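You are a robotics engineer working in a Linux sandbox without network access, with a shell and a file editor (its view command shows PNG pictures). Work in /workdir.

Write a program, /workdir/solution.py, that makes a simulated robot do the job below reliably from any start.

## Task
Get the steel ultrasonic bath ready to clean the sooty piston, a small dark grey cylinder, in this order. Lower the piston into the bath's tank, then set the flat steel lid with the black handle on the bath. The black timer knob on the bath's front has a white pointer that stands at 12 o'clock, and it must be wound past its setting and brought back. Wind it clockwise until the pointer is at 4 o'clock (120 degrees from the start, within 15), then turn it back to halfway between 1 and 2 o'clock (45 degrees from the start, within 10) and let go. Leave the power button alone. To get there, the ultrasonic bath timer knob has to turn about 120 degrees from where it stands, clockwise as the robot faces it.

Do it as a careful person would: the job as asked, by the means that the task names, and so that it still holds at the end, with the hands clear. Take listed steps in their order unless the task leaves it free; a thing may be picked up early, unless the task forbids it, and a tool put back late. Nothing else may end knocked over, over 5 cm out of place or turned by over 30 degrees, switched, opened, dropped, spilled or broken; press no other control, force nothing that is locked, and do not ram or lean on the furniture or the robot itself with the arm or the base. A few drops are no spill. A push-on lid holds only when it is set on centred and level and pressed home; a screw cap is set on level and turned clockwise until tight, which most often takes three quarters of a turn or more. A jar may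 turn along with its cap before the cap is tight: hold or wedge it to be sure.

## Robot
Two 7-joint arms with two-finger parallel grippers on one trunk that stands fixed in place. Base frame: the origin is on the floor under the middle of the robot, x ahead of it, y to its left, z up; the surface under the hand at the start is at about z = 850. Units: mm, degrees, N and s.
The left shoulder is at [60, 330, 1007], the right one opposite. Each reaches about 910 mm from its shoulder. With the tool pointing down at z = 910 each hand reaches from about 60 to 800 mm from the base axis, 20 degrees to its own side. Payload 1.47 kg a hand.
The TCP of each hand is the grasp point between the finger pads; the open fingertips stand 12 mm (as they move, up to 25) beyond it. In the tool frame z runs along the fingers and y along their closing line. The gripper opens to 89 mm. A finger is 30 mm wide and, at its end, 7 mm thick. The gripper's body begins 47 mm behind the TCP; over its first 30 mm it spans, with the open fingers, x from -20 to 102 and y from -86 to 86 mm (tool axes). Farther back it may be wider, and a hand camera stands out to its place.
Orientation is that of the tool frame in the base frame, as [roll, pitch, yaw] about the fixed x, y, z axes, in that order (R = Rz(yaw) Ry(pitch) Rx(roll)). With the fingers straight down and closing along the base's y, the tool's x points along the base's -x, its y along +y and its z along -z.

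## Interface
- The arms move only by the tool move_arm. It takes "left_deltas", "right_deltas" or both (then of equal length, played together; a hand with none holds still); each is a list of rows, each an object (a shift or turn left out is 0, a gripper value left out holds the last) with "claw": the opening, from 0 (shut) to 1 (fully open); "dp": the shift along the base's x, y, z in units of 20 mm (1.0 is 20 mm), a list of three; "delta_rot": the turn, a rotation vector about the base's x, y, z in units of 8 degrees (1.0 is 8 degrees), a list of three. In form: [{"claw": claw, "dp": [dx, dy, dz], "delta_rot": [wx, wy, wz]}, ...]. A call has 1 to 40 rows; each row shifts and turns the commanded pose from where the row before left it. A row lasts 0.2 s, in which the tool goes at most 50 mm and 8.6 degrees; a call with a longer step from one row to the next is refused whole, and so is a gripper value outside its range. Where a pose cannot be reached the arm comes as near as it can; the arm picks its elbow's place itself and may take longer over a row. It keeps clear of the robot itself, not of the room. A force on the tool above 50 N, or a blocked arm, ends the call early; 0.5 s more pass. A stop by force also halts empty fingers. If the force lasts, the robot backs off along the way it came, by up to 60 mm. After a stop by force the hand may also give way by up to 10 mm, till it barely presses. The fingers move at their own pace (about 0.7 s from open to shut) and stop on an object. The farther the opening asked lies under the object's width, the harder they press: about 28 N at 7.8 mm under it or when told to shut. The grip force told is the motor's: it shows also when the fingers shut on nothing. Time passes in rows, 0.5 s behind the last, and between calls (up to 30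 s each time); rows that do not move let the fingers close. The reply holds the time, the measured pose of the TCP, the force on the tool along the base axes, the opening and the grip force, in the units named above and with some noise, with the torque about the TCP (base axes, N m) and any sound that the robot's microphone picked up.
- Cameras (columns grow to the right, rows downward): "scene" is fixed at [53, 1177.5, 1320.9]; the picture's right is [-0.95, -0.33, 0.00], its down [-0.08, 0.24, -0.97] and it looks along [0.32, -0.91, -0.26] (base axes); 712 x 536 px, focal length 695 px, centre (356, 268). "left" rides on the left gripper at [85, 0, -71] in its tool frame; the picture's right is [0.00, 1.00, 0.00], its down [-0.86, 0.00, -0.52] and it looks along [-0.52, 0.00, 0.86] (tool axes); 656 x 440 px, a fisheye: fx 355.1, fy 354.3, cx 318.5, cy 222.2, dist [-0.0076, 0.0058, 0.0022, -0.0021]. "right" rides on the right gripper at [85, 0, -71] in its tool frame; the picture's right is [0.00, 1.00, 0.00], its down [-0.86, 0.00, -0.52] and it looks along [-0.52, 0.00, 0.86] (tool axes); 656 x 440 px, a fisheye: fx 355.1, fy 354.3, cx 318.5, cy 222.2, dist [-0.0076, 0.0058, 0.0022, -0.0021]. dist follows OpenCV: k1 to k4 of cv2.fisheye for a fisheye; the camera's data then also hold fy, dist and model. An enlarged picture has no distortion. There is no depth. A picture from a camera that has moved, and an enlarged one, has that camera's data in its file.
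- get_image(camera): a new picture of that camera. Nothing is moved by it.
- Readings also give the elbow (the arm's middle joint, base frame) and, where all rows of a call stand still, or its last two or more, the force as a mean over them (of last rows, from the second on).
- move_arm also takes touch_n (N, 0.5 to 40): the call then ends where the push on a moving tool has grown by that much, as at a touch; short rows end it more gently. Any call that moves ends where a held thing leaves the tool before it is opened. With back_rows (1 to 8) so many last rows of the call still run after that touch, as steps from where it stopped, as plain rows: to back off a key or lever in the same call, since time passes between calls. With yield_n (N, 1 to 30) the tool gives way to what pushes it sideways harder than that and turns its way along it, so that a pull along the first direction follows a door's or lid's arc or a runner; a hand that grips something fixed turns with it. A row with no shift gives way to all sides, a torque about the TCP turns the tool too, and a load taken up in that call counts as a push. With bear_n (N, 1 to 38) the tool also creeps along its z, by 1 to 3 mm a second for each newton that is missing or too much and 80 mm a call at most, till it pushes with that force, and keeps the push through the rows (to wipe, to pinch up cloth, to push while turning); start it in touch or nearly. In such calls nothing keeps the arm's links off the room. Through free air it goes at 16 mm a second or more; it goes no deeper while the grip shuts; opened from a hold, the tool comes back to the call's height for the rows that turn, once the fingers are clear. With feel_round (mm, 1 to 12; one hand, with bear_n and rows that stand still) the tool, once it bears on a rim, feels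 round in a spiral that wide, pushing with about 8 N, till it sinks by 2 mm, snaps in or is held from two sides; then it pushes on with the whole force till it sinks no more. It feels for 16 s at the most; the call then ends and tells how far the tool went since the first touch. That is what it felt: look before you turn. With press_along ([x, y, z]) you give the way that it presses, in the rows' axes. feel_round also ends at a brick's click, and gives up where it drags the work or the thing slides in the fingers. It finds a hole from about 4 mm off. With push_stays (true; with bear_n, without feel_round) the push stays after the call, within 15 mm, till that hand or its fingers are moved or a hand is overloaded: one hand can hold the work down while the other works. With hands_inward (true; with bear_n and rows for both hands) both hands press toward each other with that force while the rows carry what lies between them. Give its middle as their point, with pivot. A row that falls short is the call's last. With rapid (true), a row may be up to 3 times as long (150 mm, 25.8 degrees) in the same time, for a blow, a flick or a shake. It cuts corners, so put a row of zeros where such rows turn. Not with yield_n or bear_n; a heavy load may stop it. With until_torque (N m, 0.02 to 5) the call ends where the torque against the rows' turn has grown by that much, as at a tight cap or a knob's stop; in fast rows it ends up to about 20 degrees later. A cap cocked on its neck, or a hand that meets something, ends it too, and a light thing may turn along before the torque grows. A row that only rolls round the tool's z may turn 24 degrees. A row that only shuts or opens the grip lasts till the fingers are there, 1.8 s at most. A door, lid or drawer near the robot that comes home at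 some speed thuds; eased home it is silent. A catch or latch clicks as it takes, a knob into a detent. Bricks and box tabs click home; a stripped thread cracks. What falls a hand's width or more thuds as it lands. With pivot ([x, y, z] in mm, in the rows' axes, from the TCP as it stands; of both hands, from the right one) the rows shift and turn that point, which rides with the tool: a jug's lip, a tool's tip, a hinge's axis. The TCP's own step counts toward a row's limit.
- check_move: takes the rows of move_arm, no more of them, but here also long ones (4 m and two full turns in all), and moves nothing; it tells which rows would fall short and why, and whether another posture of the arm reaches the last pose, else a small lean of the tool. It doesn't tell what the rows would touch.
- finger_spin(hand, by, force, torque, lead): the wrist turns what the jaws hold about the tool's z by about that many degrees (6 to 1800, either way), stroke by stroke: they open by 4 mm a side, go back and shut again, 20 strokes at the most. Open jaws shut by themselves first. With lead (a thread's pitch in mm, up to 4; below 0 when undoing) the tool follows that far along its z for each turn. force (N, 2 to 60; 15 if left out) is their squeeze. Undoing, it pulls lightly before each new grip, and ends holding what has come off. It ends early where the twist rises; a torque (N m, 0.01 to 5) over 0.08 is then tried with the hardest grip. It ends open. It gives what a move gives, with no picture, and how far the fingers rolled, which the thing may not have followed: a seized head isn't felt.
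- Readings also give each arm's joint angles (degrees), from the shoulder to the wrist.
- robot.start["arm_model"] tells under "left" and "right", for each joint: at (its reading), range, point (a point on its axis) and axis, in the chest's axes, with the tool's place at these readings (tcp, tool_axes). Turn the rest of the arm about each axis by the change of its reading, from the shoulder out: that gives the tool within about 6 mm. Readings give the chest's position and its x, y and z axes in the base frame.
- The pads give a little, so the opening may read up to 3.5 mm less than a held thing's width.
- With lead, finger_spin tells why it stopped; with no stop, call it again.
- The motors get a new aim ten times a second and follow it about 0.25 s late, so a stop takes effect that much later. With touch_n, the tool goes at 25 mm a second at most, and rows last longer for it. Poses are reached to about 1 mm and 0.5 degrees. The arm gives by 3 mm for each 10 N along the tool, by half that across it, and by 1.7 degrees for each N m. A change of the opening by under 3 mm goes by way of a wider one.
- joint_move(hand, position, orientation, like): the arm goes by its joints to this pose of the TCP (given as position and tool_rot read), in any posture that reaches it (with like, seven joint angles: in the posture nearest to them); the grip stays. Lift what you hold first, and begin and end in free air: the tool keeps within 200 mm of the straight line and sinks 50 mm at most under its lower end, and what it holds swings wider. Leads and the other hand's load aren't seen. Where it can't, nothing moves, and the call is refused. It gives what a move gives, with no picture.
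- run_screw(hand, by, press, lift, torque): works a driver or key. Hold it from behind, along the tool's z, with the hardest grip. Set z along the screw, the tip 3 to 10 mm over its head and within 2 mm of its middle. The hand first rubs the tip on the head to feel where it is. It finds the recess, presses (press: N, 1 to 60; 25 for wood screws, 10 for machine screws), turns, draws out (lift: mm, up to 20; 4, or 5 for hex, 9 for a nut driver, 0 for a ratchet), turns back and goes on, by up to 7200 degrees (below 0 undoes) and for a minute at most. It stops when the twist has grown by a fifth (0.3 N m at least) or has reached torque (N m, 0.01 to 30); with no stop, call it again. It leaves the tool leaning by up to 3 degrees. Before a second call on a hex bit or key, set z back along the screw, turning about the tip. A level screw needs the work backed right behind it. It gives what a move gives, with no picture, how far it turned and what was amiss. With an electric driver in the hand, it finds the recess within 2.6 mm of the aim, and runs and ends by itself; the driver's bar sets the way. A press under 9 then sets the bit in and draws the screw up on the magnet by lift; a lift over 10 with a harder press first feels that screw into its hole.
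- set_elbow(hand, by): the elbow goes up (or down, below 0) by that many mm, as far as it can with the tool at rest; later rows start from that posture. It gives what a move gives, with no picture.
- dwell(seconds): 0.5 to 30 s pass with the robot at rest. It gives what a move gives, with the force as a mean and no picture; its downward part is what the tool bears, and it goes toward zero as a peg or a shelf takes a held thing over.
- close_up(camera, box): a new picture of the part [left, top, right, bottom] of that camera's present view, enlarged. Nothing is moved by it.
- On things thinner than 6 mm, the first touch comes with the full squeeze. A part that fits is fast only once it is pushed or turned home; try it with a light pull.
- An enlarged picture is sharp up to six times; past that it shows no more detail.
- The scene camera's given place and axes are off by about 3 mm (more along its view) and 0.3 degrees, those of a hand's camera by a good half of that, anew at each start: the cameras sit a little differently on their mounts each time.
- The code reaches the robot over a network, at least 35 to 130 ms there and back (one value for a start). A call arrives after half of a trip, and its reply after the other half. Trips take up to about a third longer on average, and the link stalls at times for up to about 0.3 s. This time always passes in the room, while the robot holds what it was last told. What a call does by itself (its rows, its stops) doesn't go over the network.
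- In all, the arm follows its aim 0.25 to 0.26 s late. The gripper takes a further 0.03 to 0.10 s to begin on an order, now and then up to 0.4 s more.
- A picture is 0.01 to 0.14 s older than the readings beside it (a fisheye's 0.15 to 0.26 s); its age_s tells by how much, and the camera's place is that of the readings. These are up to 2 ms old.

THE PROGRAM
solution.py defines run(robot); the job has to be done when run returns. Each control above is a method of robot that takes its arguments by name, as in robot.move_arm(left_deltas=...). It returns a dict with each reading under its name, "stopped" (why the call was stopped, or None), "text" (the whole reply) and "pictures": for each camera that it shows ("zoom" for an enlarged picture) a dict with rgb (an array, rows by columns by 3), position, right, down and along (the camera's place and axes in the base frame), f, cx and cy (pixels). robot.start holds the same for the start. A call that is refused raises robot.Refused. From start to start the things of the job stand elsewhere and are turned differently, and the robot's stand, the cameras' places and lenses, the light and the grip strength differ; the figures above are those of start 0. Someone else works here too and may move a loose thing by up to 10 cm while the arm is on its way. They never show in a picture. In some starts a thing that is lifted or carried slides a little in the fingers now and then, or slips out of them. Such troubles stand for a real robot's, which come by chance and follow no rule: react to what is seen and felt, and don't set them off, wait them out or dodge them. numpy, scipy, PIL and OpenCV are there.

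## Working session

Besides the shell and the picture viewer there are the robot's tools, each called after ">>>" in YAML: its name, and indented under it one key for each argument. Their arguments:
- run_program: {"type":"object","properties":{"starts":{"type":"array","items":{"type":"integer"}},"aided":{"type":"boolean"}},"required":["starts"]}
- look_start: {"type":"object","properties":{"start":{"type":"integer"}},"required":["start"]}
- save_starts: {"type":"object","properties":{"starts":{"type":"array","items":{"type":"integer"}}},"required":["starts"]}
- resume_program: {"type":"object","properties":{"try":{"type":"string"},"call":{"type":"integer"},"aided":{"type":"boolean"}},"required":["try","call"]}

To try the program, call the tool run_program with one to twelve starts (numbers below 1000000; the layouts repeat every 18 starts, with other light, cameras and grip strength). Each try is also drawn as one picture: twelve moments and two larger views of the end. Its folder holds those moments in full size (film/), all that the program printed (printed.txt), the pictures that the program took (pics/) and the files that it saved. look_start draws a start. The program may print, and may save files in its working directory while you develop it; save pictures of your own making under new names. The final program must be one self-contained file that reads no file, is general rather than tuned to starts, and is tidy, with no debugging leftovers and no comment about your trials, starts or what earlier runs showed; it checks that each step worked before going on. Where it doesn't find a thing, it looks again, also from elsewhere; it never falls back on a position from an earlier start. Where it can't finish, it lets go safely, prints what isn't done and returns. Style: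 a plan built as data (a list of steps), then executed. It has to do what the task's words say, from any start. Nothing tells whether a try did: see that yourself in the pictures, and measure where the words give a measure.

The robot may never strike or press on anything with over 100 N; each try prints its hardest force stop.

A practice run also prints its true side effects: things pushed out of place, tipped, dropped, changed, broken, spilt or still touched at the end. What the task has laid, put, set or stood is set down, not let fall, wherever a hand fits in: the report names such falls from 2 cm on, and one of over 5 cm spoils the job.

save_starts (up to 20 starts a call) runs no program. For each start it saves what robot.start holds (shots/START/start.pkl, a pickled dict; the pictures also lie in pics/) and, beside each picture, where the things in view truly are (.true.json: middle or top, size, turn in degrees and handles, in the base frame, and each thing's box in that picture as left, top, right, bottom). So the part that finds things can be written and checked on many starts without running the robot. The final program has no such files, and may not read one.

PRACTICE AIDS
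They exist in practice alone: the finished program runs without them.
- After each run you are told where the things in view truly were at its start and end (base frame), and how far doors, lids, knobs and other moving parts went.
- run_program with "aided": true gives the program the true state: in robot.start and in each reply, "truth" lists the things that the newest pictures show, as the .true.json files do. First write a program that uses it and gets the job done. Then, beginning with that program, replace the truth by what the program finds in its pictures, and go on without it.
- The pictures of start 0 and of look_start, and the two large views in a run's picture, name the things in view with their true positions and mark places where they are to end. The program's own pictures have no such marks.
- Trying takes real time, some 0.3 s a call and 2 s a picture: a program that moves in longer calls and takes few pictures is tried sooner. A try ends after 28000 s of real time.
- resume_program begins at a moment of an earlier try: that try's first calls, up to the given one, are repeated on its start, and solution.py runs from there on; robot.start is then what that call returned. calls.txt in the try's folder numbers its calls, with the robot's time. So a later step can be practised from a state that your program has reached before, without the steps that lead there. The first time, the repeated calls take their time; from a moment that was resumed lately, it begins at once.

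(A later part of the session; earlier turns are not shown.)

View /tmp/a.png

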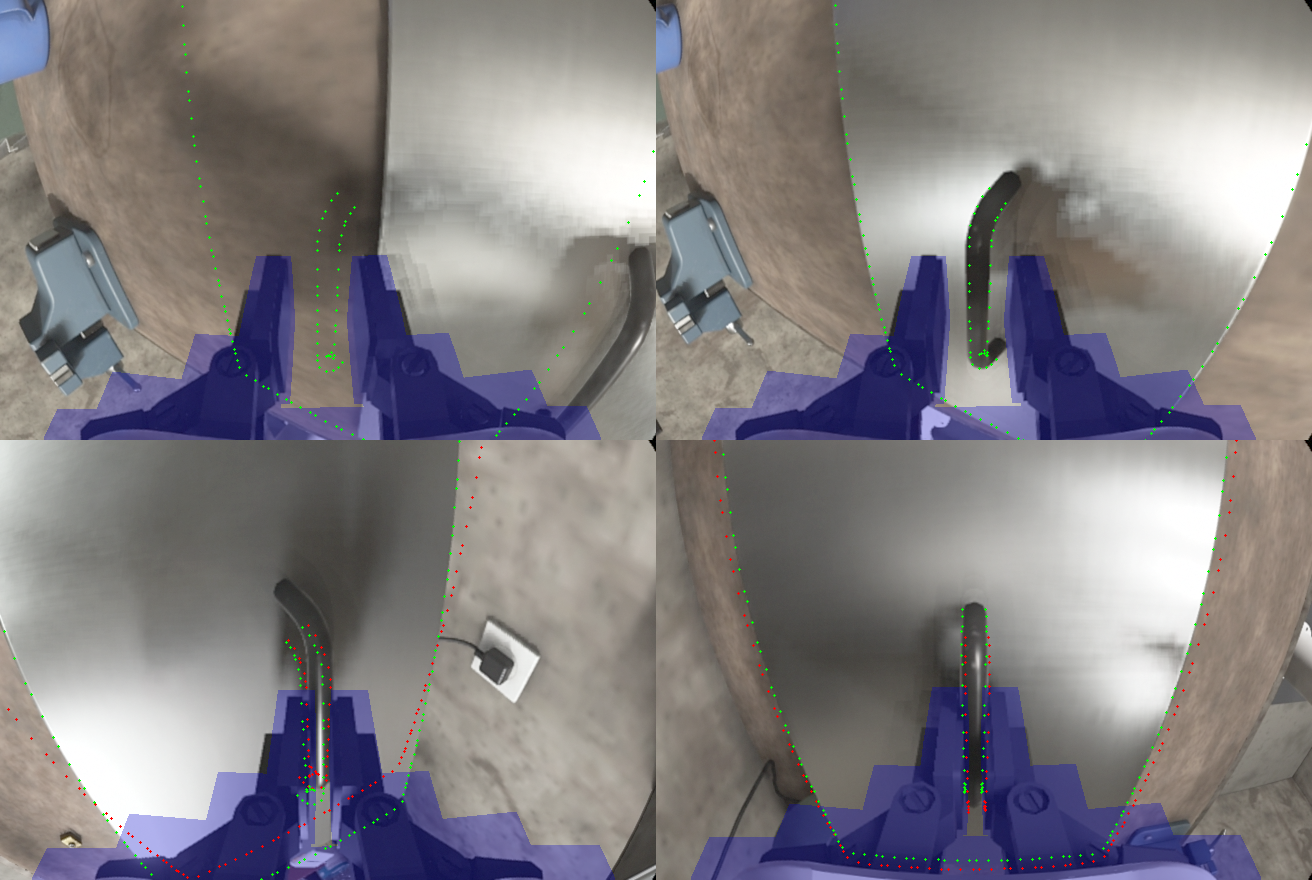

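```bash
cd /workdir/dev; ls; wc -l p*.py; cat p0_head.py p1_core.py
```

```text
base.py
dev_tail.py
dv.py
e1.py
e2.py
e3.py
ed.py
lib.py
m1.py
m2.py
m3.py
mk.sh
p0_head.py
p1_core.py
p1_things.py
p2_hand.py
p3_plan.py
p4_job.py
t1.py
t10.py
t11.py
t12.py
t13.py
t14.py
t15.py
t16.py
t2.py
t3.py
t4.py
t5.py
t6.py
t7.py
t8.py
t9.py
t_kin.py
t_plan.py
  243 p0_head.py
  131 p1_core.py
  234 p1_things.py
  139 p2_hand.py
  131 p3_plan.py
  342 p4_job.py
 1220 total
"""Ready the ultrasonic bath: piston into the tank, lid on, timer wound and brought back.

Lengths are in mm and angles in degrees. A pose is a 4 x 4 matrix in the base frame.
"""
from collections import Counter, namedtuple
from functools import partial
from itertools import product

import cv2
import numpy as np
from scipy import ndimage
from scipy.spatial.transform import Rotation

BENCH = 850.0

# The bath's frame: origin in the middle of the rim, x from the front to the back, z up.
BATH_HEIGHT = 180.0
BATH_HALF = np.array([88.0, 135.0])
TANK_HALF = np.array([60.0, 107.0])
TANK_DEPTH = 120.0
KNOB_AT = np.array([-88.0, -34.0, -148.0])
KNOB_RADIUS, KNOB_LENGTH = 11.0, 16.0
DISPLAY_AT, DISPLAY_HALF = np.array([-89.0, 47.0, -148.5]), np.array([14.0, 30.0])
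BUTTON_AT = np.array([-91.0, -95.0, -154.0])

# The lid's frame: origin in the middle of its underside, y along the handle.
LID_HALF = np.array([84.0, 131.0])
LID_THICK = 3.0
BAR_HEIGHT, BAR_WIDTH = 25.0, 8.0

# The piston's frame: origin in its middle, z up; when it lies on its side, y is along its axis.
PISTON_RADIUS, PISTON_HEIGHT = 20.0, 47.0

FULL_OPENING = 89.0
ELBOW_STRAIGHT = 22.0
HANDS = ("left", "right")


class Trouble(Exception):
    """A step did not work out; the text says what was seen or felt."""


class Blocked(Trouble):
    """The hand met something on its way, or could not get there."""


# ---------------------------------------------------------------- geometry

def shift(x=0.0, y=0.0, z=0.0):
    pose = np.eye(4)
    pose[:3, 3] = x, y, z
    return pose


def turn(axis, degrees):
    pose = np.eye(4)
    pose[:3, :3] = Rotation.from_euler(axis, degrees, degrees=True).as_matrix()
    return pose


def placed(x, y, z, yaw):
    return shift(x, y, z) @ turn("z", yaw)


def downward(lean=0.0):
    """Fingers down, camera on the +x side; a lean swings the fingertips toward +x."""
    return turn("y", -lean) @ turn("x", 180)


def raised(pose, by):
    return shift(z=by) @ pose


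def backed(pose, by):
    return pose @ shift(z=-by)


def carry(pose, points):
    """Points of a pose's own frame in the outer frame; poses may be stacked."""
    return points @ np.swapaxes(pose[..., :3, :3], -1, -2) + pose[..., None, :3, 3]


def heading(vector):
    return float(np.degrees(np.arctan2(vector[1], vector[0])))


def apart(pose, other):
    """The level distance between two poses."""
    return float(np.linalg.norm(pose[:2, 3] - other[:2, 3]))


def within(pose, frame, half):
    return bool((np.abs((pose[:3, 3] - frame[:3, 3]) @ frame[:3, :2]) < half).all())


def wrapped(angle, period=360.0):
    return (angle + period / 2) % period - period / 2


def difference(start, end):
    """The shift and the rotation vector that take one pose to another."""
    spin = Rotation.from_matrix(end[:3, :3] @ start[:3, :3].T).as_rotvec(degrees=True)
    return end[:3, 3] - start[:3, 3], spin


def subdivided(route, step, step_degrees):
    """The poses along a route, after its first, in steps no longer than those given."""
    poses = []
    for start, end in zip(route, route[1:]):
        move, spin = difference(start, end)
        count = int(np.ceil(max(np.linalg.norm(move) / step, np.linalg.norm(spin) / step_degrees, 1e-6)))
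        for part in np.arange(1, count + 1) / count:
            pose = shift(*(start[:3, 3] + part * move))
            pose[:3, :3] = Rotation.from_rotvec(part * spin, degrees=True).as_matrix() @ start[:3, :3]
            poses.append(pose)
    return poses


def box_points(xs, ys, zs, spacing=12.0):
    """Points on the edges of a box."""
    axes = [np.linspace(low, high, 2 + int(abs(high - low) / spacing)) for low, high in (xs, ys, zs)]
    grid = np.stack(np.meshgrid(*axes), -1).reshape(-1, 3)
    on_side = sum(np.isin(grid[:, i], (axis[0], axis[-1])) for i, axis in enumerate(axes))
    return grid[on_side >= 2]


def fingertip(opening):
    """How far the fingertips stand beyond the TCP."""
    return 25.0 - 13.0 * (opening / FULL_OPENING) ** 2.6


def finger_points(opening):
    tip, half = fingertip(opening), opening / 2
    one = np.vstack([box_points((-15.5, 15.5), (half, half + 7), (tip - 10, tip)),
                     box_points((-10, 10), (half, half + 14), (tip - 55, tip - 10))])
    return np.vstack([one, one * (1, -1, 1)])


def hand_points(opening):
    """The outline of the gripper, its camera and the wrist in the tool frame."""
    knuckle, back = 54 + 0.39 * opening, -38 - 0.3 * opening
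    return np.vstack([
        finger_points(opening),
        box_points((-8, 8), (-knuckle, knuckle), (back - 10, back + 5)),
        box_points((-22, 22), (-51, 51), (-70, -47)),
        box_points((-29, 29), (-51, 51), (-120, -85)),
        box_points((-38, 38), (-48, 48), (-250, -135), 30),
        box_points((-53, -30), (-16, 16), (-116, -80), 5),
        carry(shift(85, 0, -71) @ turn("y", -31), box_points((-13, 13), (-14, 14), (-26, 0))),
    ])


def bath_gap(points):
    """The distance from points in the bath's frame to the bath's walls and rim."""
    side, up = np.abs(points[..., :2]), points[..., 2]
    outside = np.linalg.norm(np.maximum(side - BATH_HALF, 0), axis=-1) + np.minimum((side - BATH_HALF).max(-1), 0)
    across = np.maximum(outside, (TANK_HALF - side).min(-1))
    return np.where((up > 0) & (across > 0), np.hypot(up, across), np.maximum(up, across))


# ---------------------------------------------------------------- kinematics

class Arm:
    """One arm's joints, for judging routes before they are driven."""

    def __init__(self, start, name):
        model = start["arm_model"][name]
        chest = np.array(start["chest axes"])
        origin = np.array(start["chest position"])
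        self.at = np.array(model["at"])
        self.low, self.high = np.array(model["range"]).T
        self.low[3] = ELBOW_STRAIGHT
        self.points = np.array(model["point"]) @ chest + origin
        self.axes = np.array(model["axis"]) @ chest
        self.axes /= np.linalg.norm(self.axes, axis=1, keepdims=True)
        self.tool = shift(*(np.array(model["tcp"]) @ chest + origin))
        self.tool[:3, :3] = Rotation.from_matrix((np.array(model["tool_axes"]) @ chest).T).as_matrix()
        self.shoulder = self.points[0]

    def bearing(self, point):
        return heading(point[:2] - self.shoulder[:2])

    def forward(self, joints):
        """Tool poses and Jacobians (metres, radians) for a stack of joint angles."""
        chain = np.tile(np.eye(4), (len(joints), 1, 1))
        points, axes = [], []
        for point, axis, change in zip(self.points, self.axes, (joints - self.at).T):
            points.append(chain[:, :3, :3] @ point + chain[:, :3, 3])
            axes.append(chain[:, :3, :3] @ axis)
            link = np.tile(np.eye(4), (len(joints), 1, 1))
            link[:, :3, :3] = Rotation.from_rotvec(np.outer(change, axis), degrees=True).as_matrix()
            link[:, :3, 3] = point - link[:, :3, :3] @ point
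            chain = chain @ link
        tool = chain @ self.tool
        points, axes = np.stack(points, 1), np.stack(axes, 1)
        linear = np.cross(axes, tool[:, None, :3, 3] - points) / 1000
        return tool, np.concatenate([linear, axes], 2).transpose(0, 2, 1)

    def solve(self, joints, targets, rounds):
        """Damped least squares from the joints given, easing off the joints' limits."""
        for left in range(rounds, -1, -1):
            tool, jacobian = self.forward(joints)
            spin = Rotation.from_matrix(targets[:, :3, :3] @ tool[:, :3, :3].transpose(0, 2, 1)).as_rotvec()
            error = np.hstack([(targets[:, :3, 3] - tool[:, :3, 3]) / 1000, spin])
            if not left:
                return joints, np.linalg.norm(error * (1000, 1000, 1000, 300, 300, 300), axis=1)
            inverse = jacobian.transpose(0, 2, 1) @ np.linalg.inv(
                jacobian @ jacobian.transpose(0, 2, 1) + 1e-4 * np.eye(6))
            ease = 0.2 * (np.maximum(self.low + 35 - joints, 0) - np.maximum(joints - self.high + 35, 0))
            wish = np.radians(ease)[..., None] * (left > 1)
            step = np.degrees(wish + inverse @ (error[..., None] - jacobian @ wish))[..., 0]
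            step /= np.maximum(np.abs(step).max(1, keepdims=True) / 15, 1)
            joints = np.clip(joints + step, self.low, self.high)

    def postures(self, poses, swing):
        """Elbow-up joint angles for each pose, the elbow swung aside by about the angle given."""
        bearings = [self.bearing(pose[:3, 3] - 150 * pose[:3, 2]) for pose in poses]
        joints = np.tile([0.0, -10, 0, 95, 0, 80, 0], (len(poses), 1))
        joints[:, 0] = (np.array(bearings) + swing) * np.sign(self.axes[0, 2])
        joints[:, 2] = -swing * np.sign(self.axes[0, 2])
        joints[:, 1] -= abs(swing) / 3
        tools, _ = self.forward(joints)
        own = tools[:, :3, :3].transpose(0, 2, 1) @ poses[:, :3, :3]
        roll = np.degrees(np.arctan2(own[:, 1, 0] - own[:, 0, 1], own[:, 0, 0] + own[:, 1, 1]))
        joints[:, 6] = np.clip(roll * np.sign(self.axes[6] @ self.tool[:3, 2]), -160, 160)
        return self.solve(joints, poses, 25)[0]

    def follow(self, routes):
        """For each route: the best joints to begin it with, and the least margin to a joint's limit on it."""
        paths = [[route[0]] + subdivided(route, 50, 15) for route in routes]
        length = max(map(len, paths))
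        paths = np.array([path + path[-1:] * (length - len(path)) for path in paths])
        swings = (0, -60, 60)
        first = np.vstack([self.postures(paths[:, 0], swing) for swing in swings])
        joints, margin = first, np.full(len(first), np.inf)
        for targets in np.tile(paths, (len(swings), 1, 1, 1)).transpose(1, 0, 2, 3):
            joints, miss = self.solve(joints, targets, 4)
            room = np.minimum(joints - self.low, self.high - joints).min(1)
            margin = np.minimum(margin, np.where(miss < 2, room, -miss))
        margin, first = margin.reshape(len(swings), -1), first.reshape(len(swings), -1, 7)
        best, each = (np.minimum(margin, 25) - np.abs(swings)[:, None] / 20).argmax(0), np.arange(len(routes))
        return first[best, each], margin[best, each]



# ---------------------------------------------------------------- measuring edges in pictures

TONES = np.array([[1 / 3, 1 / 3, 1 / 3], [1.6, 0, -1.6], [-0.8, 1.6, -0.8]], np.float32)
LIGHT, WARMTH = 0, 1
TRIALS = np.random.default_rng(0).uniform(-1, 1, (2500, 6)) * (np.arange(2500) > 0)[:, None]

Fit = namedtuple("Fit", "pose match seen")


class View:
    """A picture as log brightness and two log colour ratios, with its camera. Hidden parts read NaN."""

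    def __init__(self, picture, offset=0.0, hidden=()):
        self.position = picture["position"] + offset
        self.axes = np.array([picture[key] for key in ("right", "down", "along")])
        self.focal = np.array([picture["f"], picture.get("fy", picture["f"])])
        self.centre = np.array([picture["cx"], picture["cy"]]) - 0.5
        self.fisheye = picture["dist"] if picture.get("model") == "fisheye" else None
        self.tones = np.log(cv2.GaussianBlur(picture["rgb"].astype(np.float32), (0, 0), 0.7) + 12) @ TONES.T
        mask = np.zeros(self.tones.shape[:2], np.uint8)
        for points in hidden:
            pixels = np.clip(self.pixels(points), -5000, 5000).astype(np.int32)
            cv2.fillConvexPoly(mask, cv2.convexHull(pixels), 1)
        self.tones[cv2.dilate(mask, np.ones((5, 5))) > 0] = np.nan

    def pixels(self, points):
        local = (points - self.position) @ self.axes.T
        if self.fisheye is None:
            return self.centre + self.focal * local[..., :2] / np.maximum(local[..., 2:], 1e-3)
        aside = np.linalg.norm(local[..., :2], axis=-1, keepdims=True) + 1e-9
        angle = np.minimum(np.arctan2(aside, local[..., 2:]), 1.4)
        bent = angle * np.polyval([*self.fisheye[::-1], 1], angle ** 2)
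        return self.centre + self.focal * local[..., :2] / aside * bent

    def at(self, pixels):
        grid = pixels.astype(np.float32).reshape(-1, pixels.shape[-2], 2)
        tones = cv2.remap(self.tones, grid, None, cv2.INTER_LINEAR, borderValue=(np.nan,) * 3)
        return tones.reshape(*pixels.shape[:-1], 3)

    def sample(self, points):
        return self.at(self.pixels(points))

    def eye(self, pose):
        """The camera's place in a thing's own frame."""
        return (self.position - pose[:3, 3]) @ pose[:3, :3]


def pieces(curve, count):
    """A curve, given as a function on 0..1, as short pieces of five points each."""
    return curve(((np.arange(count)[:, None] + np.linspace(0.1, 0.9, 5)) / count)[..., None])


def line(start, end, count):
    return pieces(lambda part: (1 - part) * np.array(start) + part * np.array(end), count)


def arc(radius, height, count, first=0.0, last=360.0):
    def curve(part):
        angle = np.radians(first + part * (last - first))
        return np.concatenate([radius * np.cos(angle), radius * np.sin(angle), np.full_like(angle, height)], -1)
    return pieces(curve, count)


def rectangle(half, height, length, corner=4.0):
    x, y = half
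    sides = [line((x, corner - y, 0), (x, y - corner, 0), max(round(2 * y / length), 1)),
             line((corner - x, y, 0), (x - corner, y, 0), max(round(2 * x / length), 1))]
    return np.vstack(sides + [side * (-1, -1, 1) for side in sides]) + (0, 0, height)


def nudged(pose, change):
    """A pose shifted along and turned about its own axes."""
    step = shift(*change[:3])
    step[:3, :3] = Rotation.from_rotvec(change[3:], degrees=True).as_matrix()
    return pose @ step


def edge_normals(view, edges):
    pixels = view.pixels(edges)
    along = np.gradient(pixels, axis=1)
    return pixels, along[..., ::-1] * (1, -1) / (np.linalg.norm(along, axis=-1, keepdims=True) + 1e-9)


def edge_strength(view, edges, reach):
    """For each piece, how clear an edge (0 to 1) lies at each whole pixel within reach beside it."""
    pixels, normals = edge_normals(view, edges)
    offsets = np.arange(-reach - 1, reach + 2)[:, None]
    profile = view.at(pixels[:, :, None] + normals[:, :, None] * offsets).mean(1)
    contrast = np.linalg.norm(profile[:, 2:] - profile[:, :-2], axis=-1)
    return contrast / (contrast + 0.2)


def fit(outline, pose, views, spread, rounds=6):
    """Shift and turn a pose, within about the spread, till its outline lies on the pictures' edges."""
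    spread = np.array(spread, float)
    for _ in range(rounds):
        trials, total = TRIALS * spread, np.zeros(len(TRIALS))
        for view in views:
            edges = outline(view.eye(pose))
            pixels, normals = edge_normals(view, carry(pose, edges))
            moved = view.pixels(carry(np.array([nudged(pose, unit) for unit in np.eye(6)]), edges[:, 2]))
            slope = ((moved - pixels[:, 2]) * normals[:, 2]).sum(-1)
            inside = np.isfinite(view.at(pixels)).all((1, 2))
            if not inside.any():
                continue
            offsets = (trials @ slope[:, inside]).T
            reach = min(int(np.abs(offsets).max()) + 3, 150)
            strength = np.nan_to_num(edge_strength(view, carry(pose, edges[inside]), reach), nan=0.15)
            strength = ndimage.gaussian_filter1d(strength, max(offsets.std() / 5, 0.5), axis=1)
            rows = np.broadcast_to(np.arange(len(offsets))[:, None], offsets.shape)
            grid = np.stack([offsets + reach, rows], -1).astype(np.float32)
            total += cv2.remap(strength, grid, None, cv2.INTER_LINEAR).sum(0)
        total -= 0.1 * (TRIALS ** 2).sum(1)
        pose = nudged(pose, trials[np.argsort(-total)[:5]].mean(0))
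        spread *= 0.55
    return judge(outline, pose, views)


def judge(outline, pose, views):
    """How far edges on the outline stand out from their surroundings, and how much of it is in sight."""
    gains, shares = [np.zeros(0)], []
    for view in views:
        strength = edge_strength(view, carry(pose, outline(view.eye(pose))), 7)
        on = strength[:, 6:9].max(1)
        beside = np.nan_to_num(np.median(strength[:, [0, 1, 2, -3, -2, -1]], axis=1), nan=0.2)
        gains.append((on - beside)[np.isfinite(on)])
        shares.append(np.isfinite(on).mean())
    gains = np.concatenate(gains)
    return Fit(pose, np.minimum(gains, 0.35).sum() / 0.35 / max(len(gains), 1), max(shares))
```

```bash
cd /workdir/dev; cat p1_things.py
```

```text
# ---------------------------------------------------------------- what the things look like

def pads_outline(eye):
    """The open fingers' silhouette, in the tool frame."""
    one = np.vstack([line((-12, 44.5, 11.6), (11, 44.5, 11.6), 5), line((-14.3, 44.5, 9), (-14.3, 44.5, -18), 4),
                     line((15, 52, 9), (15, 53.2, -18), 5), line((15, 46.5, 11.6), (15, 50.5, 11.6), 1)])
    return np.vstack([one, one * (1, -1, 1)])


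def finger_hulls(opening):
    """Convex parts of the gripper that its own camera sees, in the tool frame."""
    tip, half = fingertip(opening), opening / 2
    parts = [box_points((-15.5, 15.5), (half - 0.5, half + 10), (tip - 37, tip + 0.5)),
             box_points((-12, 12), (half + 2, half + 24), (tip - 62, tip - 33)),
             box_points((-12, 12), (min(half, 20), half + 45), (-70, tip - 50))]
    return parts + [part * (1, -1, 1) for part in parts] + [box_points((-22, 22), (-60, 60), (-70, -45))]


def cylinder_outline(eye, radius, low, high, count):
    """The silhouette of a cylinder round the z axis."""
    aside, toward = np.hypot(eye[0], eye[1]), heading(eye)
    if aside <= radius:
        return arc(radius, np.clip(eye[2], low, high), count)
    half = np.degrees(np.arccos(radius / aside))
    parts = []
    for height, faces_eye in ((low, eye[2] < low), (high, eye[2] > high)):
        first, last = (half, 360 - half) if faces_eye else (-half, half)
        parts.append(arc(radius, height, round(count * (last - first) / 360), toward + first, toward + last))
    flank = round(count * (high - low) / (2 * np.pi * radius) * aside / np.linalg.norm(eye))
    for side in (toward - half, toward + half):
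        parts.append(carry(turn("z", side), line((radius, 0, low), (radius, 0, high), flank)))
    return np.vstack(parts)


def standing_outline(eye):
    """The piston's skirt is a little slimmer than its widest part, and its edges are rounded."""
    return cylinder_outline(eye, PISTON_RADIUS - 0.9, -PISTON_HEIGHT / 2 + 0.2, PISTON_HEIGHT / 2 - 1.2, 16)


def lying_outline(eye):
    tipped = turn("x", 90)
    return carry(tipped, standing_outline(eye @ tipped[:3, :3]))


PLATE = rectangle(LID_HALF, LID_THICK, 22)
BEND = carry(shift(0, 28, 12.5) @ turn("y", -90), arc(11, 0, 2, 0, 90))
HANDLE = np.vstack([line((0, -28, 23.5), (0, 28, 23.5), 3), BEND, BEND * (1, -1, 1)])


def handle_outline(eye):
    across = np.cross(np.gradient(HANDLE, axis=1), eye - HANDLE)
    across *= 3.4 / np.linalg.norm(across, axis=-1, keepdims=True)
    return np.vstack([HANDLE + across, HANDLE - across])


def lid_outline(eye):
    return np.vstack([PLATE, handle_outline(eye)])


def rim_outline(eye):
    return np.vstack([rectangle(BATH_HALF - 0.5, -1.5, 25, 8), rectangle(TANK_HALF, -1.5, 25)])


def on_front(middle, half):
    """A rectangle, high by wide, on the bath's front."""
    return carry(shift(*middle) @ turn("y", 90), rectangle(half, 0, 10, 1))


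def bath_outline(eye):
    if eye[0] > -BATH_HALF[0] - 60:
        return rim_outline(eye)
    corners = [line((-BATH_HALF[0], y, -10), (-BATH_HALF[0], y, -160), 6) for y in (-BATH_HALF[1], BATH_HALF[1])]
    front = np.vstack([on_front(DISPLAY_AT, DISPLAY_HALF), *corners])
    return np.vstack([front, rim_outline(eye)]) if eye[2] > 30 else front


def knob_outline(eye):
    """The knob's silhouette. Its frame: origin where it meets the bath, x into the bath, z along the pointer."""
    tipped = turn("y", -90)
    return carry(tipped, cylinder_outline(eye @ tipped[:3, :3], KNOB_RADIUS, 0, KNOB_LENGTH, 14))


def pointer_outline(eye):
    return np.vstack([line((-KNOB_LENGTH - 1, y, 4), (-KNOB_LENGTH - 1, y, 10), 6) for y in (-1.15, 1.15)])


# How the piston may rest. Its light is the range of its log brightness, relative to the bench's.
Stance = namedtuple("Stance", "outline height plan_view yaws light")
STANDING = Stance(standing_outline, PISTON_HEIGHT, arc(PISTON_RADIUS, PISTON_HEIGHT / 2, 12), [0], (-0.7, 0.0))
LYING = Stance(lying_outline, 2 * PISTON_RADIUS, rectangle((PISTON_RADIUS, PISTON_HEIGHT / 2), 4, 10, 0),
               range(-90, 90, 10), (-0.7, 0.6))
GREY_ON_BROWN = np.array([-0.45, 0.03])


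# ---------------------------------------------------------------- finding the things

WORKSPACE = (475, 0), (525, 1000)


def tone(views, pose, points):
    """The median tones at points of a thing, in each view that shows some of them."""
    samples = [view.sample(carry(pose, points.reshape(-1, 3))) for view in views]
    samples = [sample[np.isfinite(sample[:, 0])] for sample in samples]
    return np.array([np.median(sample, 0) if len(sample) else [np.nan] * 3 for sample in samples])


def contrast(views, pose, inner, outer):
    """By how much the tones at one set of points exceed those at another; zero where that isn't seen."""
    steps = tone(views, pose, inner) - tone(views, pose, outer)
    steps = steps[np.isfinite(steps[:, 0])]
    return steps.mean(0) if len(steps) else np.zeros(3)


def candidates(edges, height, views, middle, reach, yaws, count, cell=4.0):
    """Level poses near a middle at which the views' edges look most like a flat outline."""
    rim = int(np.abs(edges[..., :2]).max() * 1.5 / cell) + 2
    xs, ys = (at + cell * np.arange(-int(far / cell) - rim, int(far / cell) + rim + 1) for at, far in zip(middle, reach))
    grid = np.stack(np.meshgrid(xs, ys, [height + edges[..., 2].mean()], indexing="ij"), -1)[:, :, 0]
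    field = np.zeros(grid.shape[:2], np.complex64)
    for view in views:
        along_x, along_y = np.nan_to_num(np.gradient(view.sample(grid), axis=(0, 1)))
        squares = (along_x + 1j * along_y) ** 2
        field += (ndimage.gaussian_filter(squares.sum(-1), 0.8)
                  / (ndimage.gaussian_filter(np.abs(squares).sum(-1), 0.8) + 0.004))
    field, scores = np.dstack([field.real, field.imag]), []
    for yaw in yaws:
        points = carry(turn("z", yaw), edges)[..., :2]
        normals = np.gradient(points, axis=1) @ (1j, -1)
        pattern = np.zeros((2 * rim + 1,) * 2, np.complex64)
        np.add.at(pattern, tuple(np.round(points / cell + rim).astype(int).T), (normals / np.abs(normals)).T ** 2)
        scores.append(cv2.matchTemplate(field, np.dstack([pattern.real, pattern.imag]), cv2.TM_CCORR))
    best, which = np.max(scores, 0), np.argmax(scores, 0)
    peaks = np.argwhere(best == ndimage.maximum_filter(best, 5))
    peaks = peaks[np.argsort(-best[tuple(peaks.T)])[:count]]
    return [placed(xs[i + rim], ys[j + rim], height, yaws[which[i, j]]) for i, j in peaks]


def best_of(fits):
    return max((found for found in fits if found), key=lambda found: found.match, default=None)


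def seek_bath(views):
    """The bath: a double rim, and under it a front with a dark display and a white button."""
    fits = []
    for pose in candidates(rim_outline(None), BENCH + BATH_HEIGHT, views, *WORKSPACE, range(-90, 90, 3), 8):
        facing = pose @ turn("z", 180 * (pose[:2, 0] @ pose[:2, 3] < 0))
        found = fit(bath_outline, facing, views, (10, 10, 0, 0, 0, 3))
        display, button = (contrast(views, found.pose, on_front(at, half), on_front(at + (0, 0, 35), (7, 14)))[LIGHT]
                           for at, half in ((DISPLAY_AT, (7, 24)), (BUTTON_AT, (2, 2))))
        if found.match > 0.6 and found.seen > 0.35 and display < -0.5 and button > 0.15:
            fits.append(found)
    return best_of(fits)


def piston_colours(views, pose, stance):
    """How well the colours fit a grey thing with brown bench all round it: about 0.5 if well, else less."""
    ratings = []
    ground = np.vstack([arc(radius, -stance.height / 2, 8) for radius in (45, 65, 85)])
    for view, bench, body in zip(views, tone(views, pose, ground), tone(views, pose, arc(10, 12, 6))):
        ring = view.sample(carry(pose, 1.5 * stance.outline(view.eye(pose) / 1.5))) - bench
        clutter = np.linalg.norm(ring[np.isfinite(ring[..., 0])][:, 1:], axis=1)
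        if len(clutter) and np.isfinite(body[LIGHT]):
            light, tint = (body - bench)[LIGHT], (body - bench)[1:]
            ratings.append(0.9 - 2 * (np.linalg.norm(tint - GREY_ON_BROWN) + min(np.percentile(clutter, 80), 0.25)
                                      + abs(light - np.clip(light, *stance.light))))
    return np.mean(ratings) if ratings else -1.0


def piston_near(views, pose, stance, spread):
    found = fit(stance.outline, pose, views, (spread, spread, 0, 0, 0, 2 * spread * (stance is LYING)))
    return found._replace(match=found.match * (found.seen > 0.6))


def seek_piston(views, floor, area, rate, least):
    """The piston and its stance on a floor: where the outline's match and a further rating add up best."""
    sightings = []
    for stance in (STANDING, LYING):
        for pose in candidates(stance.plan_view, floor + stance.height / 2, views, *area, stance.yaws, 30, 3.0):
            if rate(views, pose, stance) > least - 1.1:
                found = piston_near(views, pose, stance, 8)
                sightings.append((found.match + rate(views, found.pose, stance), found.pose, stance))
    score, *best = max(sightings, key=lambda sighting: sighting[0], default=[0])
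    return best if score > least else None


def clearest(views, pose, outline, reach):
    """The mean strength of the clearest edges within some pixels of an outline."""
    found = np.concatenate([edge_strength(view, carry(pose, outline(view.eye(pose))), reach).max(1) for view in views])
    return found[np.isfinite(found)].sum() / max(np.isfinite(found).sum(), 1)


def lid_near(views, pose):
    """A blank plate with a handle near this pose: level or, on the bench, propped up on something."""
    found = fit(lid_outline, pose, views, (8, 8, 0, 0, 0, 3))
    if 0.3 < found.match < 0.85 and pose[2, 3] < BENCH + BATH_HEIGHT / 2:
        propped = found
        for _ in range(2):
            propped = fit(lid_outline, propped.pose, views, (8, 8, 12, 5, 5, 2), 7)
        if propped.match > found.match + 0.1 and propped.pose[2, 3] > BENCH:
            found = propped
    handle = clearest(views, found.pose, handle_outline, 1)
    plate = clearest(views, found.pose, lambda eye: rectangle(TANK_HALF, LID_THICK, 25), 5)
    return found if found.match > 0.66 and found.seen > 0.55 and handle > plate + 0.15 else None


def seek_lid(views, bath):
    """The lid, on the bench or on the bath."""
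    poses = candidates(PLATE, BENCH, views, *WORKSPACE, range(-90, 90, 3), 4)
    poses += candidates(PLATE, bath[2, 3], views, bath[:2, 3], (90, 90), range(-90, 90, 3), 3)
    return best_of(lid_near(views, pose) for pose in poses)


def knob_near(view, knob, spread):
    found = fit(knob_outline, knob, [view], (0, spread, spread, 0, 0, 0))
    if found.match < 0.6 or found.seen < 0.4:
        raise Trouble("the timer knob is not where it was expected")
    return found.pose


def pointer_angle(view, knob):
    """Degrees from 12 o'clock, clockwise as the robot faces the knob."""
    knob = knob_near(view, knob, 3)
    angles = np.arange(-60, 300, 3)
    dials = np.array([knob @ turn("x", angle) for angle in angles])
    stripes = np.array([[(-KNOB_LENGTH - 1, y, z) for z in np.linspace(4.5, 8.5, 5)] for y in (-2.6, 0, 2.6)])
    light = np.nan_to_num(view.sample(carry(dials, stripes.reshape(-1, 3)))[..., LIGHT]).reshape(-1, 3, 5)
    ridge = np.median(light[:, 1] - np.maximum(light[:, 0], light[:, 2]), axis=1)
    if ridge.max() < 0.1:
        raise Trouble("the knob's pointer cannot be made out")
    dial = fit(pointer_outline, dials[ridge.argmax()], [view], (0, 1.5, 0, 10, 0, 0), 8).pose
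    twist = Rotation.from_matrix(knob[:3, :3].T @ dial[:3, :3]).as_rotvec(degrees=True)[0]
    return float(wrapped(twist - 120) + 120)
```

```bash
cd /workdir/dev; cat p2_hand.py p3_plan.py
```

```text
# ---------------------------------------------------------------- driving a hand

READY_HEIGHT = BENCH + 290


def ready_above(pose):
    return raised(pose, max(READY_HEIGHT - pose[2, 3], 0))


class Hand(Arm):
    """One arm as it is driven: its commanded pose, its readings and its camera."""

    def __init__(self, robot, name):
        super().__init__(robot.start, name)
        self.robot, self.name = robot, name
        self.camera_error = np.zeros(3)
        self.parked = False
        self.read(robot.start)
        self.aim = self.pose

    def call(self, control, **arguments):
        try:
            return getattr(self.robot, control)(**arguments)
        except self.robot.Refused as refusal:
            raise Blocked(f"{control} was refused for the {self.name} hand: {refusal}") from None

    def read(self, reply):
        self.pose = shift(*reply[self.name + "_position"])
        self.pose[:3, :3] = Rotation.from_euler("xyz", reply[self.name + "_tool_rot"], degrees=True).as_matrix()
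        self.force = np.array(reply[self.name + "_contact_force"])
        self.opening = reply[self.name + "_grip_width"]
        self.joints = np.array(reply[self.name + "_joint angles"])

    def calibrate(self, picture):
        """Measure how far the camera is from its given place, by where it sees the open fingers."""
        fingers = fit(pads_outline, self.pose, [View(picture)], (6, 6, 6, 0, 0, 0), 7)
        if fingers.match > 0.6:
            self.camera_error = (self.pose[:3, 3] - fingers.pose[:3, 3]) @ self.pose[:3, :3]

    def view(self, picture=None, held=()):
        """What the camera sees past the fingers and past what they hold."""
        picture = picture or self.call("get_image", camera=self.name)["pictures"][self.name]
        hidden = [carry(self.pose, part) for part in (*finger_hulls(self.opening), *held)]
        return View(picture, self.pose[:3, :3] @ self.camera_error, hidden)

    def rows(self, route, step, step_degrees):
        poses = [self.aim] + subdivided([self.aim, *route], step, step_degrees)
        steps = (difference(*pair) for pair in zip(poses, poses[1:]))
        return [{"dp": (move / 20).tolist(), "delta_rot": (spin / 8).tolist()} for move, spin in steps]

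    def play(self, rows, **options):
        """Run rows; return why they were stopped, or None."""
        self.parked = False
        for first in range(0, len(rows), 40):
            reply = self.call("move_arm", **{self.name + "_deltas": rows[first:first + 40]}, **options)
            self.read(reply)
            if reply["stopped"]:
                self.aim = self.pose
                if "left the tool" in reply["stopped"]:
                    raise Trouble(f"it slipped out of the {self.name} hand")
                return reply["stopped"]
        return None

    def move(self, *route, step=40.0, step_degrees=8.0):
        """Go through free air and come to rest at the route's end."""
        stopped = self.play(self.rows(route, step, step_degrees) + [{}, {}])
        if stopped:
            raise Blocked(f"the {self.name} hand was stopped: {stopped}")
        self.aim = route[-1]
        miss, twist = map(np.linalg.norm, difference(self.pose, self.aim))
        if miss > 8 or twist > 4:
            self.aim = self.pose
            raise Blocked(f"the {self.name} hand fell short by {miss:.0f} mm and {twist:.0f} degrees")

    def feel(self, *route, force=5.0, step=4.0):
        """Go slowly along a route; tell whether a touch ended it."""
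        if self.play(self.rows(route, step, 3.0), touch_n=force):
            return True
        self.aim = route[-1]
        return False

    def distance_to(self, pose):
        return np.linalg.norm(pose[:3, 3] - self.pose[:3, 3])

    def grip(self, opening):
        self.play([{"claw": opening / FULL_OPENING}])

    def holds(self, width, within=4.0):
        return abs(self.opening - width) < within

    def rest(self, seconds=0.5):
        self.read(self.call("dwell", seconds=seconds))

    def can_drive(self, route):
        reply = self.call("check_move", **{self.name + "_deltas": self.rows(route, 1000, 90)})
        return "would fall short" not in reply["text"]

    def swing_to(self, pose, joints):
        """Go to a pose in free air, in the posture nearest to the joint angles given."""
        angles = Rotation.from_matrix(pose[:3, :3]).as_euler("xyz", degrees=True)
        reply = self.call("joint_move", hand=self.name, position=pose[:3, 3].tolist(),
                          orientation=angles.tolist(), like=joints.tolist())
        self.parked = False
        self.read(reply)
        self.aim = self.pose
        if reply["stopped"]:
            raise Blocked(f"the {self.name} arm was stopped: {reply['stopped']}")

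    def withdraw(self):
        """Back out along the fingers, then go up and toward the shoulder, to where the air is free."""
        rise = READY_HEIGHT - self.aim[2, 3]
        if rise > 5:
            out = backed(self.aim, min(rise, 140))
            reach = out[:2, 3] - self.shoulder[:2]
            self.move(out, shift(*reach * min(480 / np.linalg.norm(reach) - 1, 0)) @ ready_above(out), step=25)

    def outlook(self, point, stand_off):
        """A pose high over the bench from which the camera sees a point clear of the fingers."""
        reach = np.linalg.norm(point[:2] - self.shoulder[:2])
        out, height = np.clip(reach - stand_off, 280, 470), BENCH + 370
        lean = np.clip(heading((height + 90 - point[2], reach - out - 55)) + 18, 0, 55)
        return placed(*self.shoulder[:2], height, self.bearing(point)) @ shift(out) @ downward(lean)

    def park(self):
        """Draw the hand back beside the robot, out of the other one's way."""
        if self.parked:
            return
        side = np.sign(self.shoulder[1])
        inward, outward = (self.shoulder[:2] + offset for offset in ((300, -60 * side), (110, 300 * side)))
        yaw = heading(self.pose[:2, 0]) - self.bearing(self.pose[:3, 3])
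        if abs(self.joints[6]) > 100 or self.pose[2, 2] > -0.95:
            yaw = 0.0
        route = [placed(*spot, BENCH + 300, self.bearing(spot) + yaw) @ downward() for spot in (inward, outward)]
        joints, _ = self.follow([route])
        self.swing_to(route[0], joints[0])
        self.move(route[1], step=50)
        self.parked = True


# ---------------------------------------------------------------- choosing grasps

# A way to handle a thing. Its route is a function of the bath's pose and the thing's, so that
# it can be laid anew after each closer look.
Way = namedtuple("Way", "hand kind route width clearance cost")
PistonRoute = namedtuple("PistonRoute", "ready hover take lift front over inside put away")
LidRoute = namedtuple("LidRoute", "ready hover take clear lift front over low put out look")
KnobRoute = namedtuple("KnobRoute", "ready look take back forth")

PISTON_ROOM, PISTON_RELEASE = 26.0, 14.0
HANDLE_OPENING = 24.0
KNOB_OPENING = 2 * KNOB_RADIUS + 10
STROKE = 44.0


def gap_to_bath(bath, poses, points):
    return bath_gap(carry(np.linalg.inv(bath) @ np.array(poses), points)).min()


def ranked(ways, bath, thing, blocked):
    """The ways that the arms can follow, best first, each with the joints to begin it with."""
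    rated = []
    for name in HANDS:
        own = [way for way in ways if way.hand.name == name and way.clearance > 2]
        if not own:
            continue
        for way, joints, margin in zip(own, *own[0].hand.follow([list(way.route(bath, thing)) for way in own])):
            if margin > 2:
                score = np.sqrt(min(margin / 25, 1)) + np.sqrt(min(way.clearance / 12, 1))
                rated.append((score - way.cost - 0.5 * blocked[name, way.kind], way, joints))
    return [(way, joints) for _, way, joints in sorted(rated, key=lambda entry: -entry[0])]


def tank_spot(bath, hand, grasp, width, height):
    """Where on the tank's floor the piston, held by this grasp, leaves the most room, and that room."""
    points = carry(grasp, hand_points(width + PISTON_RELEASE))
    facing = wrapped(hand.bearing(bath[:3, 3]) - heading(bath[:3, 0]))
    spots = np.array([placed(x, y, height / 2 - TANK_DEPTH, yaw) for x, y, yaw in product(
        range(14, 37, 2), (-15, 0, 15), (0, facing / 2, facing, facing * 1.5))])
    behind = PISTON_RADIUS if height == PISTON_HEIGHT else PISTON_HEIGHT / 2
    room = np.minimum(bath_gap(carry(spots, points)).min(1), TANK_HALF[0] - behind - spots[:, 0, 3])
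    reach = np.linalg.norm((bath @ spots)[:, :2, 3] - hand.shoulder[:2], axis=1)
    best = np.argmax(room - 0.02 * reach - 0.05 * np.abs(spots[:, 1, 3]))
    return spots[best], room[best]


def piston_route(yaw, grasp, spot, bath, piston):
    take, put = piston @ turn("z", yaw) @ grasp, bath @ spot @ grasp
    over, facing = PISTON_HEIGHT / 2 + 25, heading(spot[:3, 0])
    front = bath @ placed(-150, 0, over, facing) @ grasp
    return PistonRoute(
        ready=ready_above(take), hover=raised(take, 75), take=take,
        lift=raised(take, bath[2, 3] + over - piston[2, 3]), front=front,
        over=bath @ placed(-12, spot[1, 3], over, facing) @ turn("y", -6) @ grasp,
        inside=backed(put, 40), put=put, away=ready_above(front))


def piston_ways(hands, bath, piston, stance):
    """Grasps from above, leaning so far that the hand's camera stays off the rim."""
    ways = []
    for hand, (lean, depth) in product(hands, ((13, 25), (17, 24), (21, 21), (24, 18), (28, 16))):
        grasp = shift(z=stance.height / 2 - depth) @ downward(lean) @ shift(lean / 2.2, 0, -fingertip(40))
        if stance is STANDING:
            ahead = hand.bearing(piston[:3, 3]) - heading(piston[:3, 0])
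            grips = {2 * PISTON_RADIUS: [ahead + aside for aside in (0, -45, 45, -90, 90, -135, 135)]}
        else:
            grips = {PISTON_HEIGHT: [0, 180], 2 * PISTON_RADIUS: [-90, 90] if depth > PISTON_RADIUS + 3 else []}
        for width, yaws in grips.items():
            spot, room = tank_spot(bath, hand, grasp, width, stance.height)
            points = hand_points(width + PISTON_ROOM)
            for number, yaw in enumerate(yaws):
                route = partial(piston_route, yaw, grasp, spot)
                take = route(bath, piston).take
                aside = wrapped(heading(take[:2, 0]) - hand.bearing(piston[:3, 3]))
                beside_bath = carry(np.linalg.inv(bath) @ take, points)[:, 0].max() > -BATH_HALF[0] - 15
                ways.append(Way(hand, ("piston", width, number), route, width,
                                clearance=min(room, gap_to_bath(bath, [take], points) / 2),
                                cost=lean / 100 + abs(aside) / 900 + 0.5 * beside_bath))
    return ways


def lid_grasp(side, tip, lean):
    """The deepest grasp of the handle that keeps the fingers off the plate, in the lid's frame."""
    grasp = shift(z=BAR_HEIGHT) @ turn("y", -tip) @ turn("z", side) @ downward(lean)
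    lowest = carry(grasp, finger_points(HANDLE_OPENING))[:, 2].min()
    return grasp @ shift(z=(LID_THICK + 3.5 - lowest) / grasp[2, 2])


def lid_route(flip, grasp, shoulders, bath, lid):
    """The lid comes in from the front and a little from the left, and is centred just over the rim."""
    take = lid @ turn("z", flip) @ grasp
    hover, put = backed(take, 110) @ shift(25), bath @ grasp
    ending = raised(put, 8), put, backed(put, 40), bath @ shift(-110, 0, 115) @ grasp @ shift(25)
    if lid[2, 3] > bath[2, 3] - 20:
        return LidRoute(ready_above(hover), hover, take, *[raised(take, 8)] * 4, *ending)
    away = min((lid[:2, 3] - shoulder[:2] for shoulder in shoulders), key=np.linalg.norm)
    away *= max(340 / np.linalg.norm(away) - 1, 0)
    level = placed(*(lid[:2, 3] + away), bath[2, 3] + 30, heading(lid[:3, 0]) + flip)
    return LidRoute(ready_above(hover), hover, take, raised(take, 25), level @ grasp,
                    bath @ shift(-210, 25, 30) @ grasp, bath @ shift(0, 25, 30) @ grasp, *ending)


def lid_ways(hands, bath, lid):
    ways = []
    slants = (0, 0), (14, 0), (24, 0), (24, 12), (24, -12), (32, 0), (32, 12), (32, -12)
    for hand, flip, side, (tip, lean) in product(hands, (0, 180), (-90, 90), slants):
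        route = partial(lid_route, flip, lid_grasp(side, tip, lean), [other.shoulder for other in hands])
        poses = route(bath, lid)
        swing = abs(wrapped(heading(lid[:3, 0]) + flip - heading(bath[:3, 0])))
        if swing < 45 or lid[2, 3] < bath[2, 3] - 20:
            ways.append(Way(hand, ("lid", flip, side), route, BAR_WIDTH,
                            clearance=gap_to_bath(bath, [poses.take, poses.hover], hand_points(HANDLE_OPENING)),
                            cost=tip / 100 + abs(lean) / 100 + swing / 900))
    return ways


def knob_route(pitch, bath, knob):
    """The fingers come slanting from above; the camera, under them, faces the pointer."""
    grasp = downward(90 - pitch) @ turn("z", 180)
    fingers = carry(grasp, finger_points(2 * KNOB_RADIUS))
    grasp = shift(-3.5 - fingers[:, 0].max(), 0, -18 - fingers[:, 2].min()) @ grasp
    return KnobRoute(
        ready=ready_above(knob @ shift(-100) @ grasp), look=knob @ shift(-45) @ grasp, take=knob @ grasp,
        back=knob @ turn("x", -STROKE / 2) @ grasp, forth=knob @ turn("x", STROKE / 2) @ grasp)


def knob_ways(hands):
    return [Way(hand, ("knob", pitch), partial(knob_route, pitch), 2 * KNOB_RADIUS, 12, (pitch - 45) / 200)
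            for hand, pitch in product(hands, (45, 52, 59, 66))]
```

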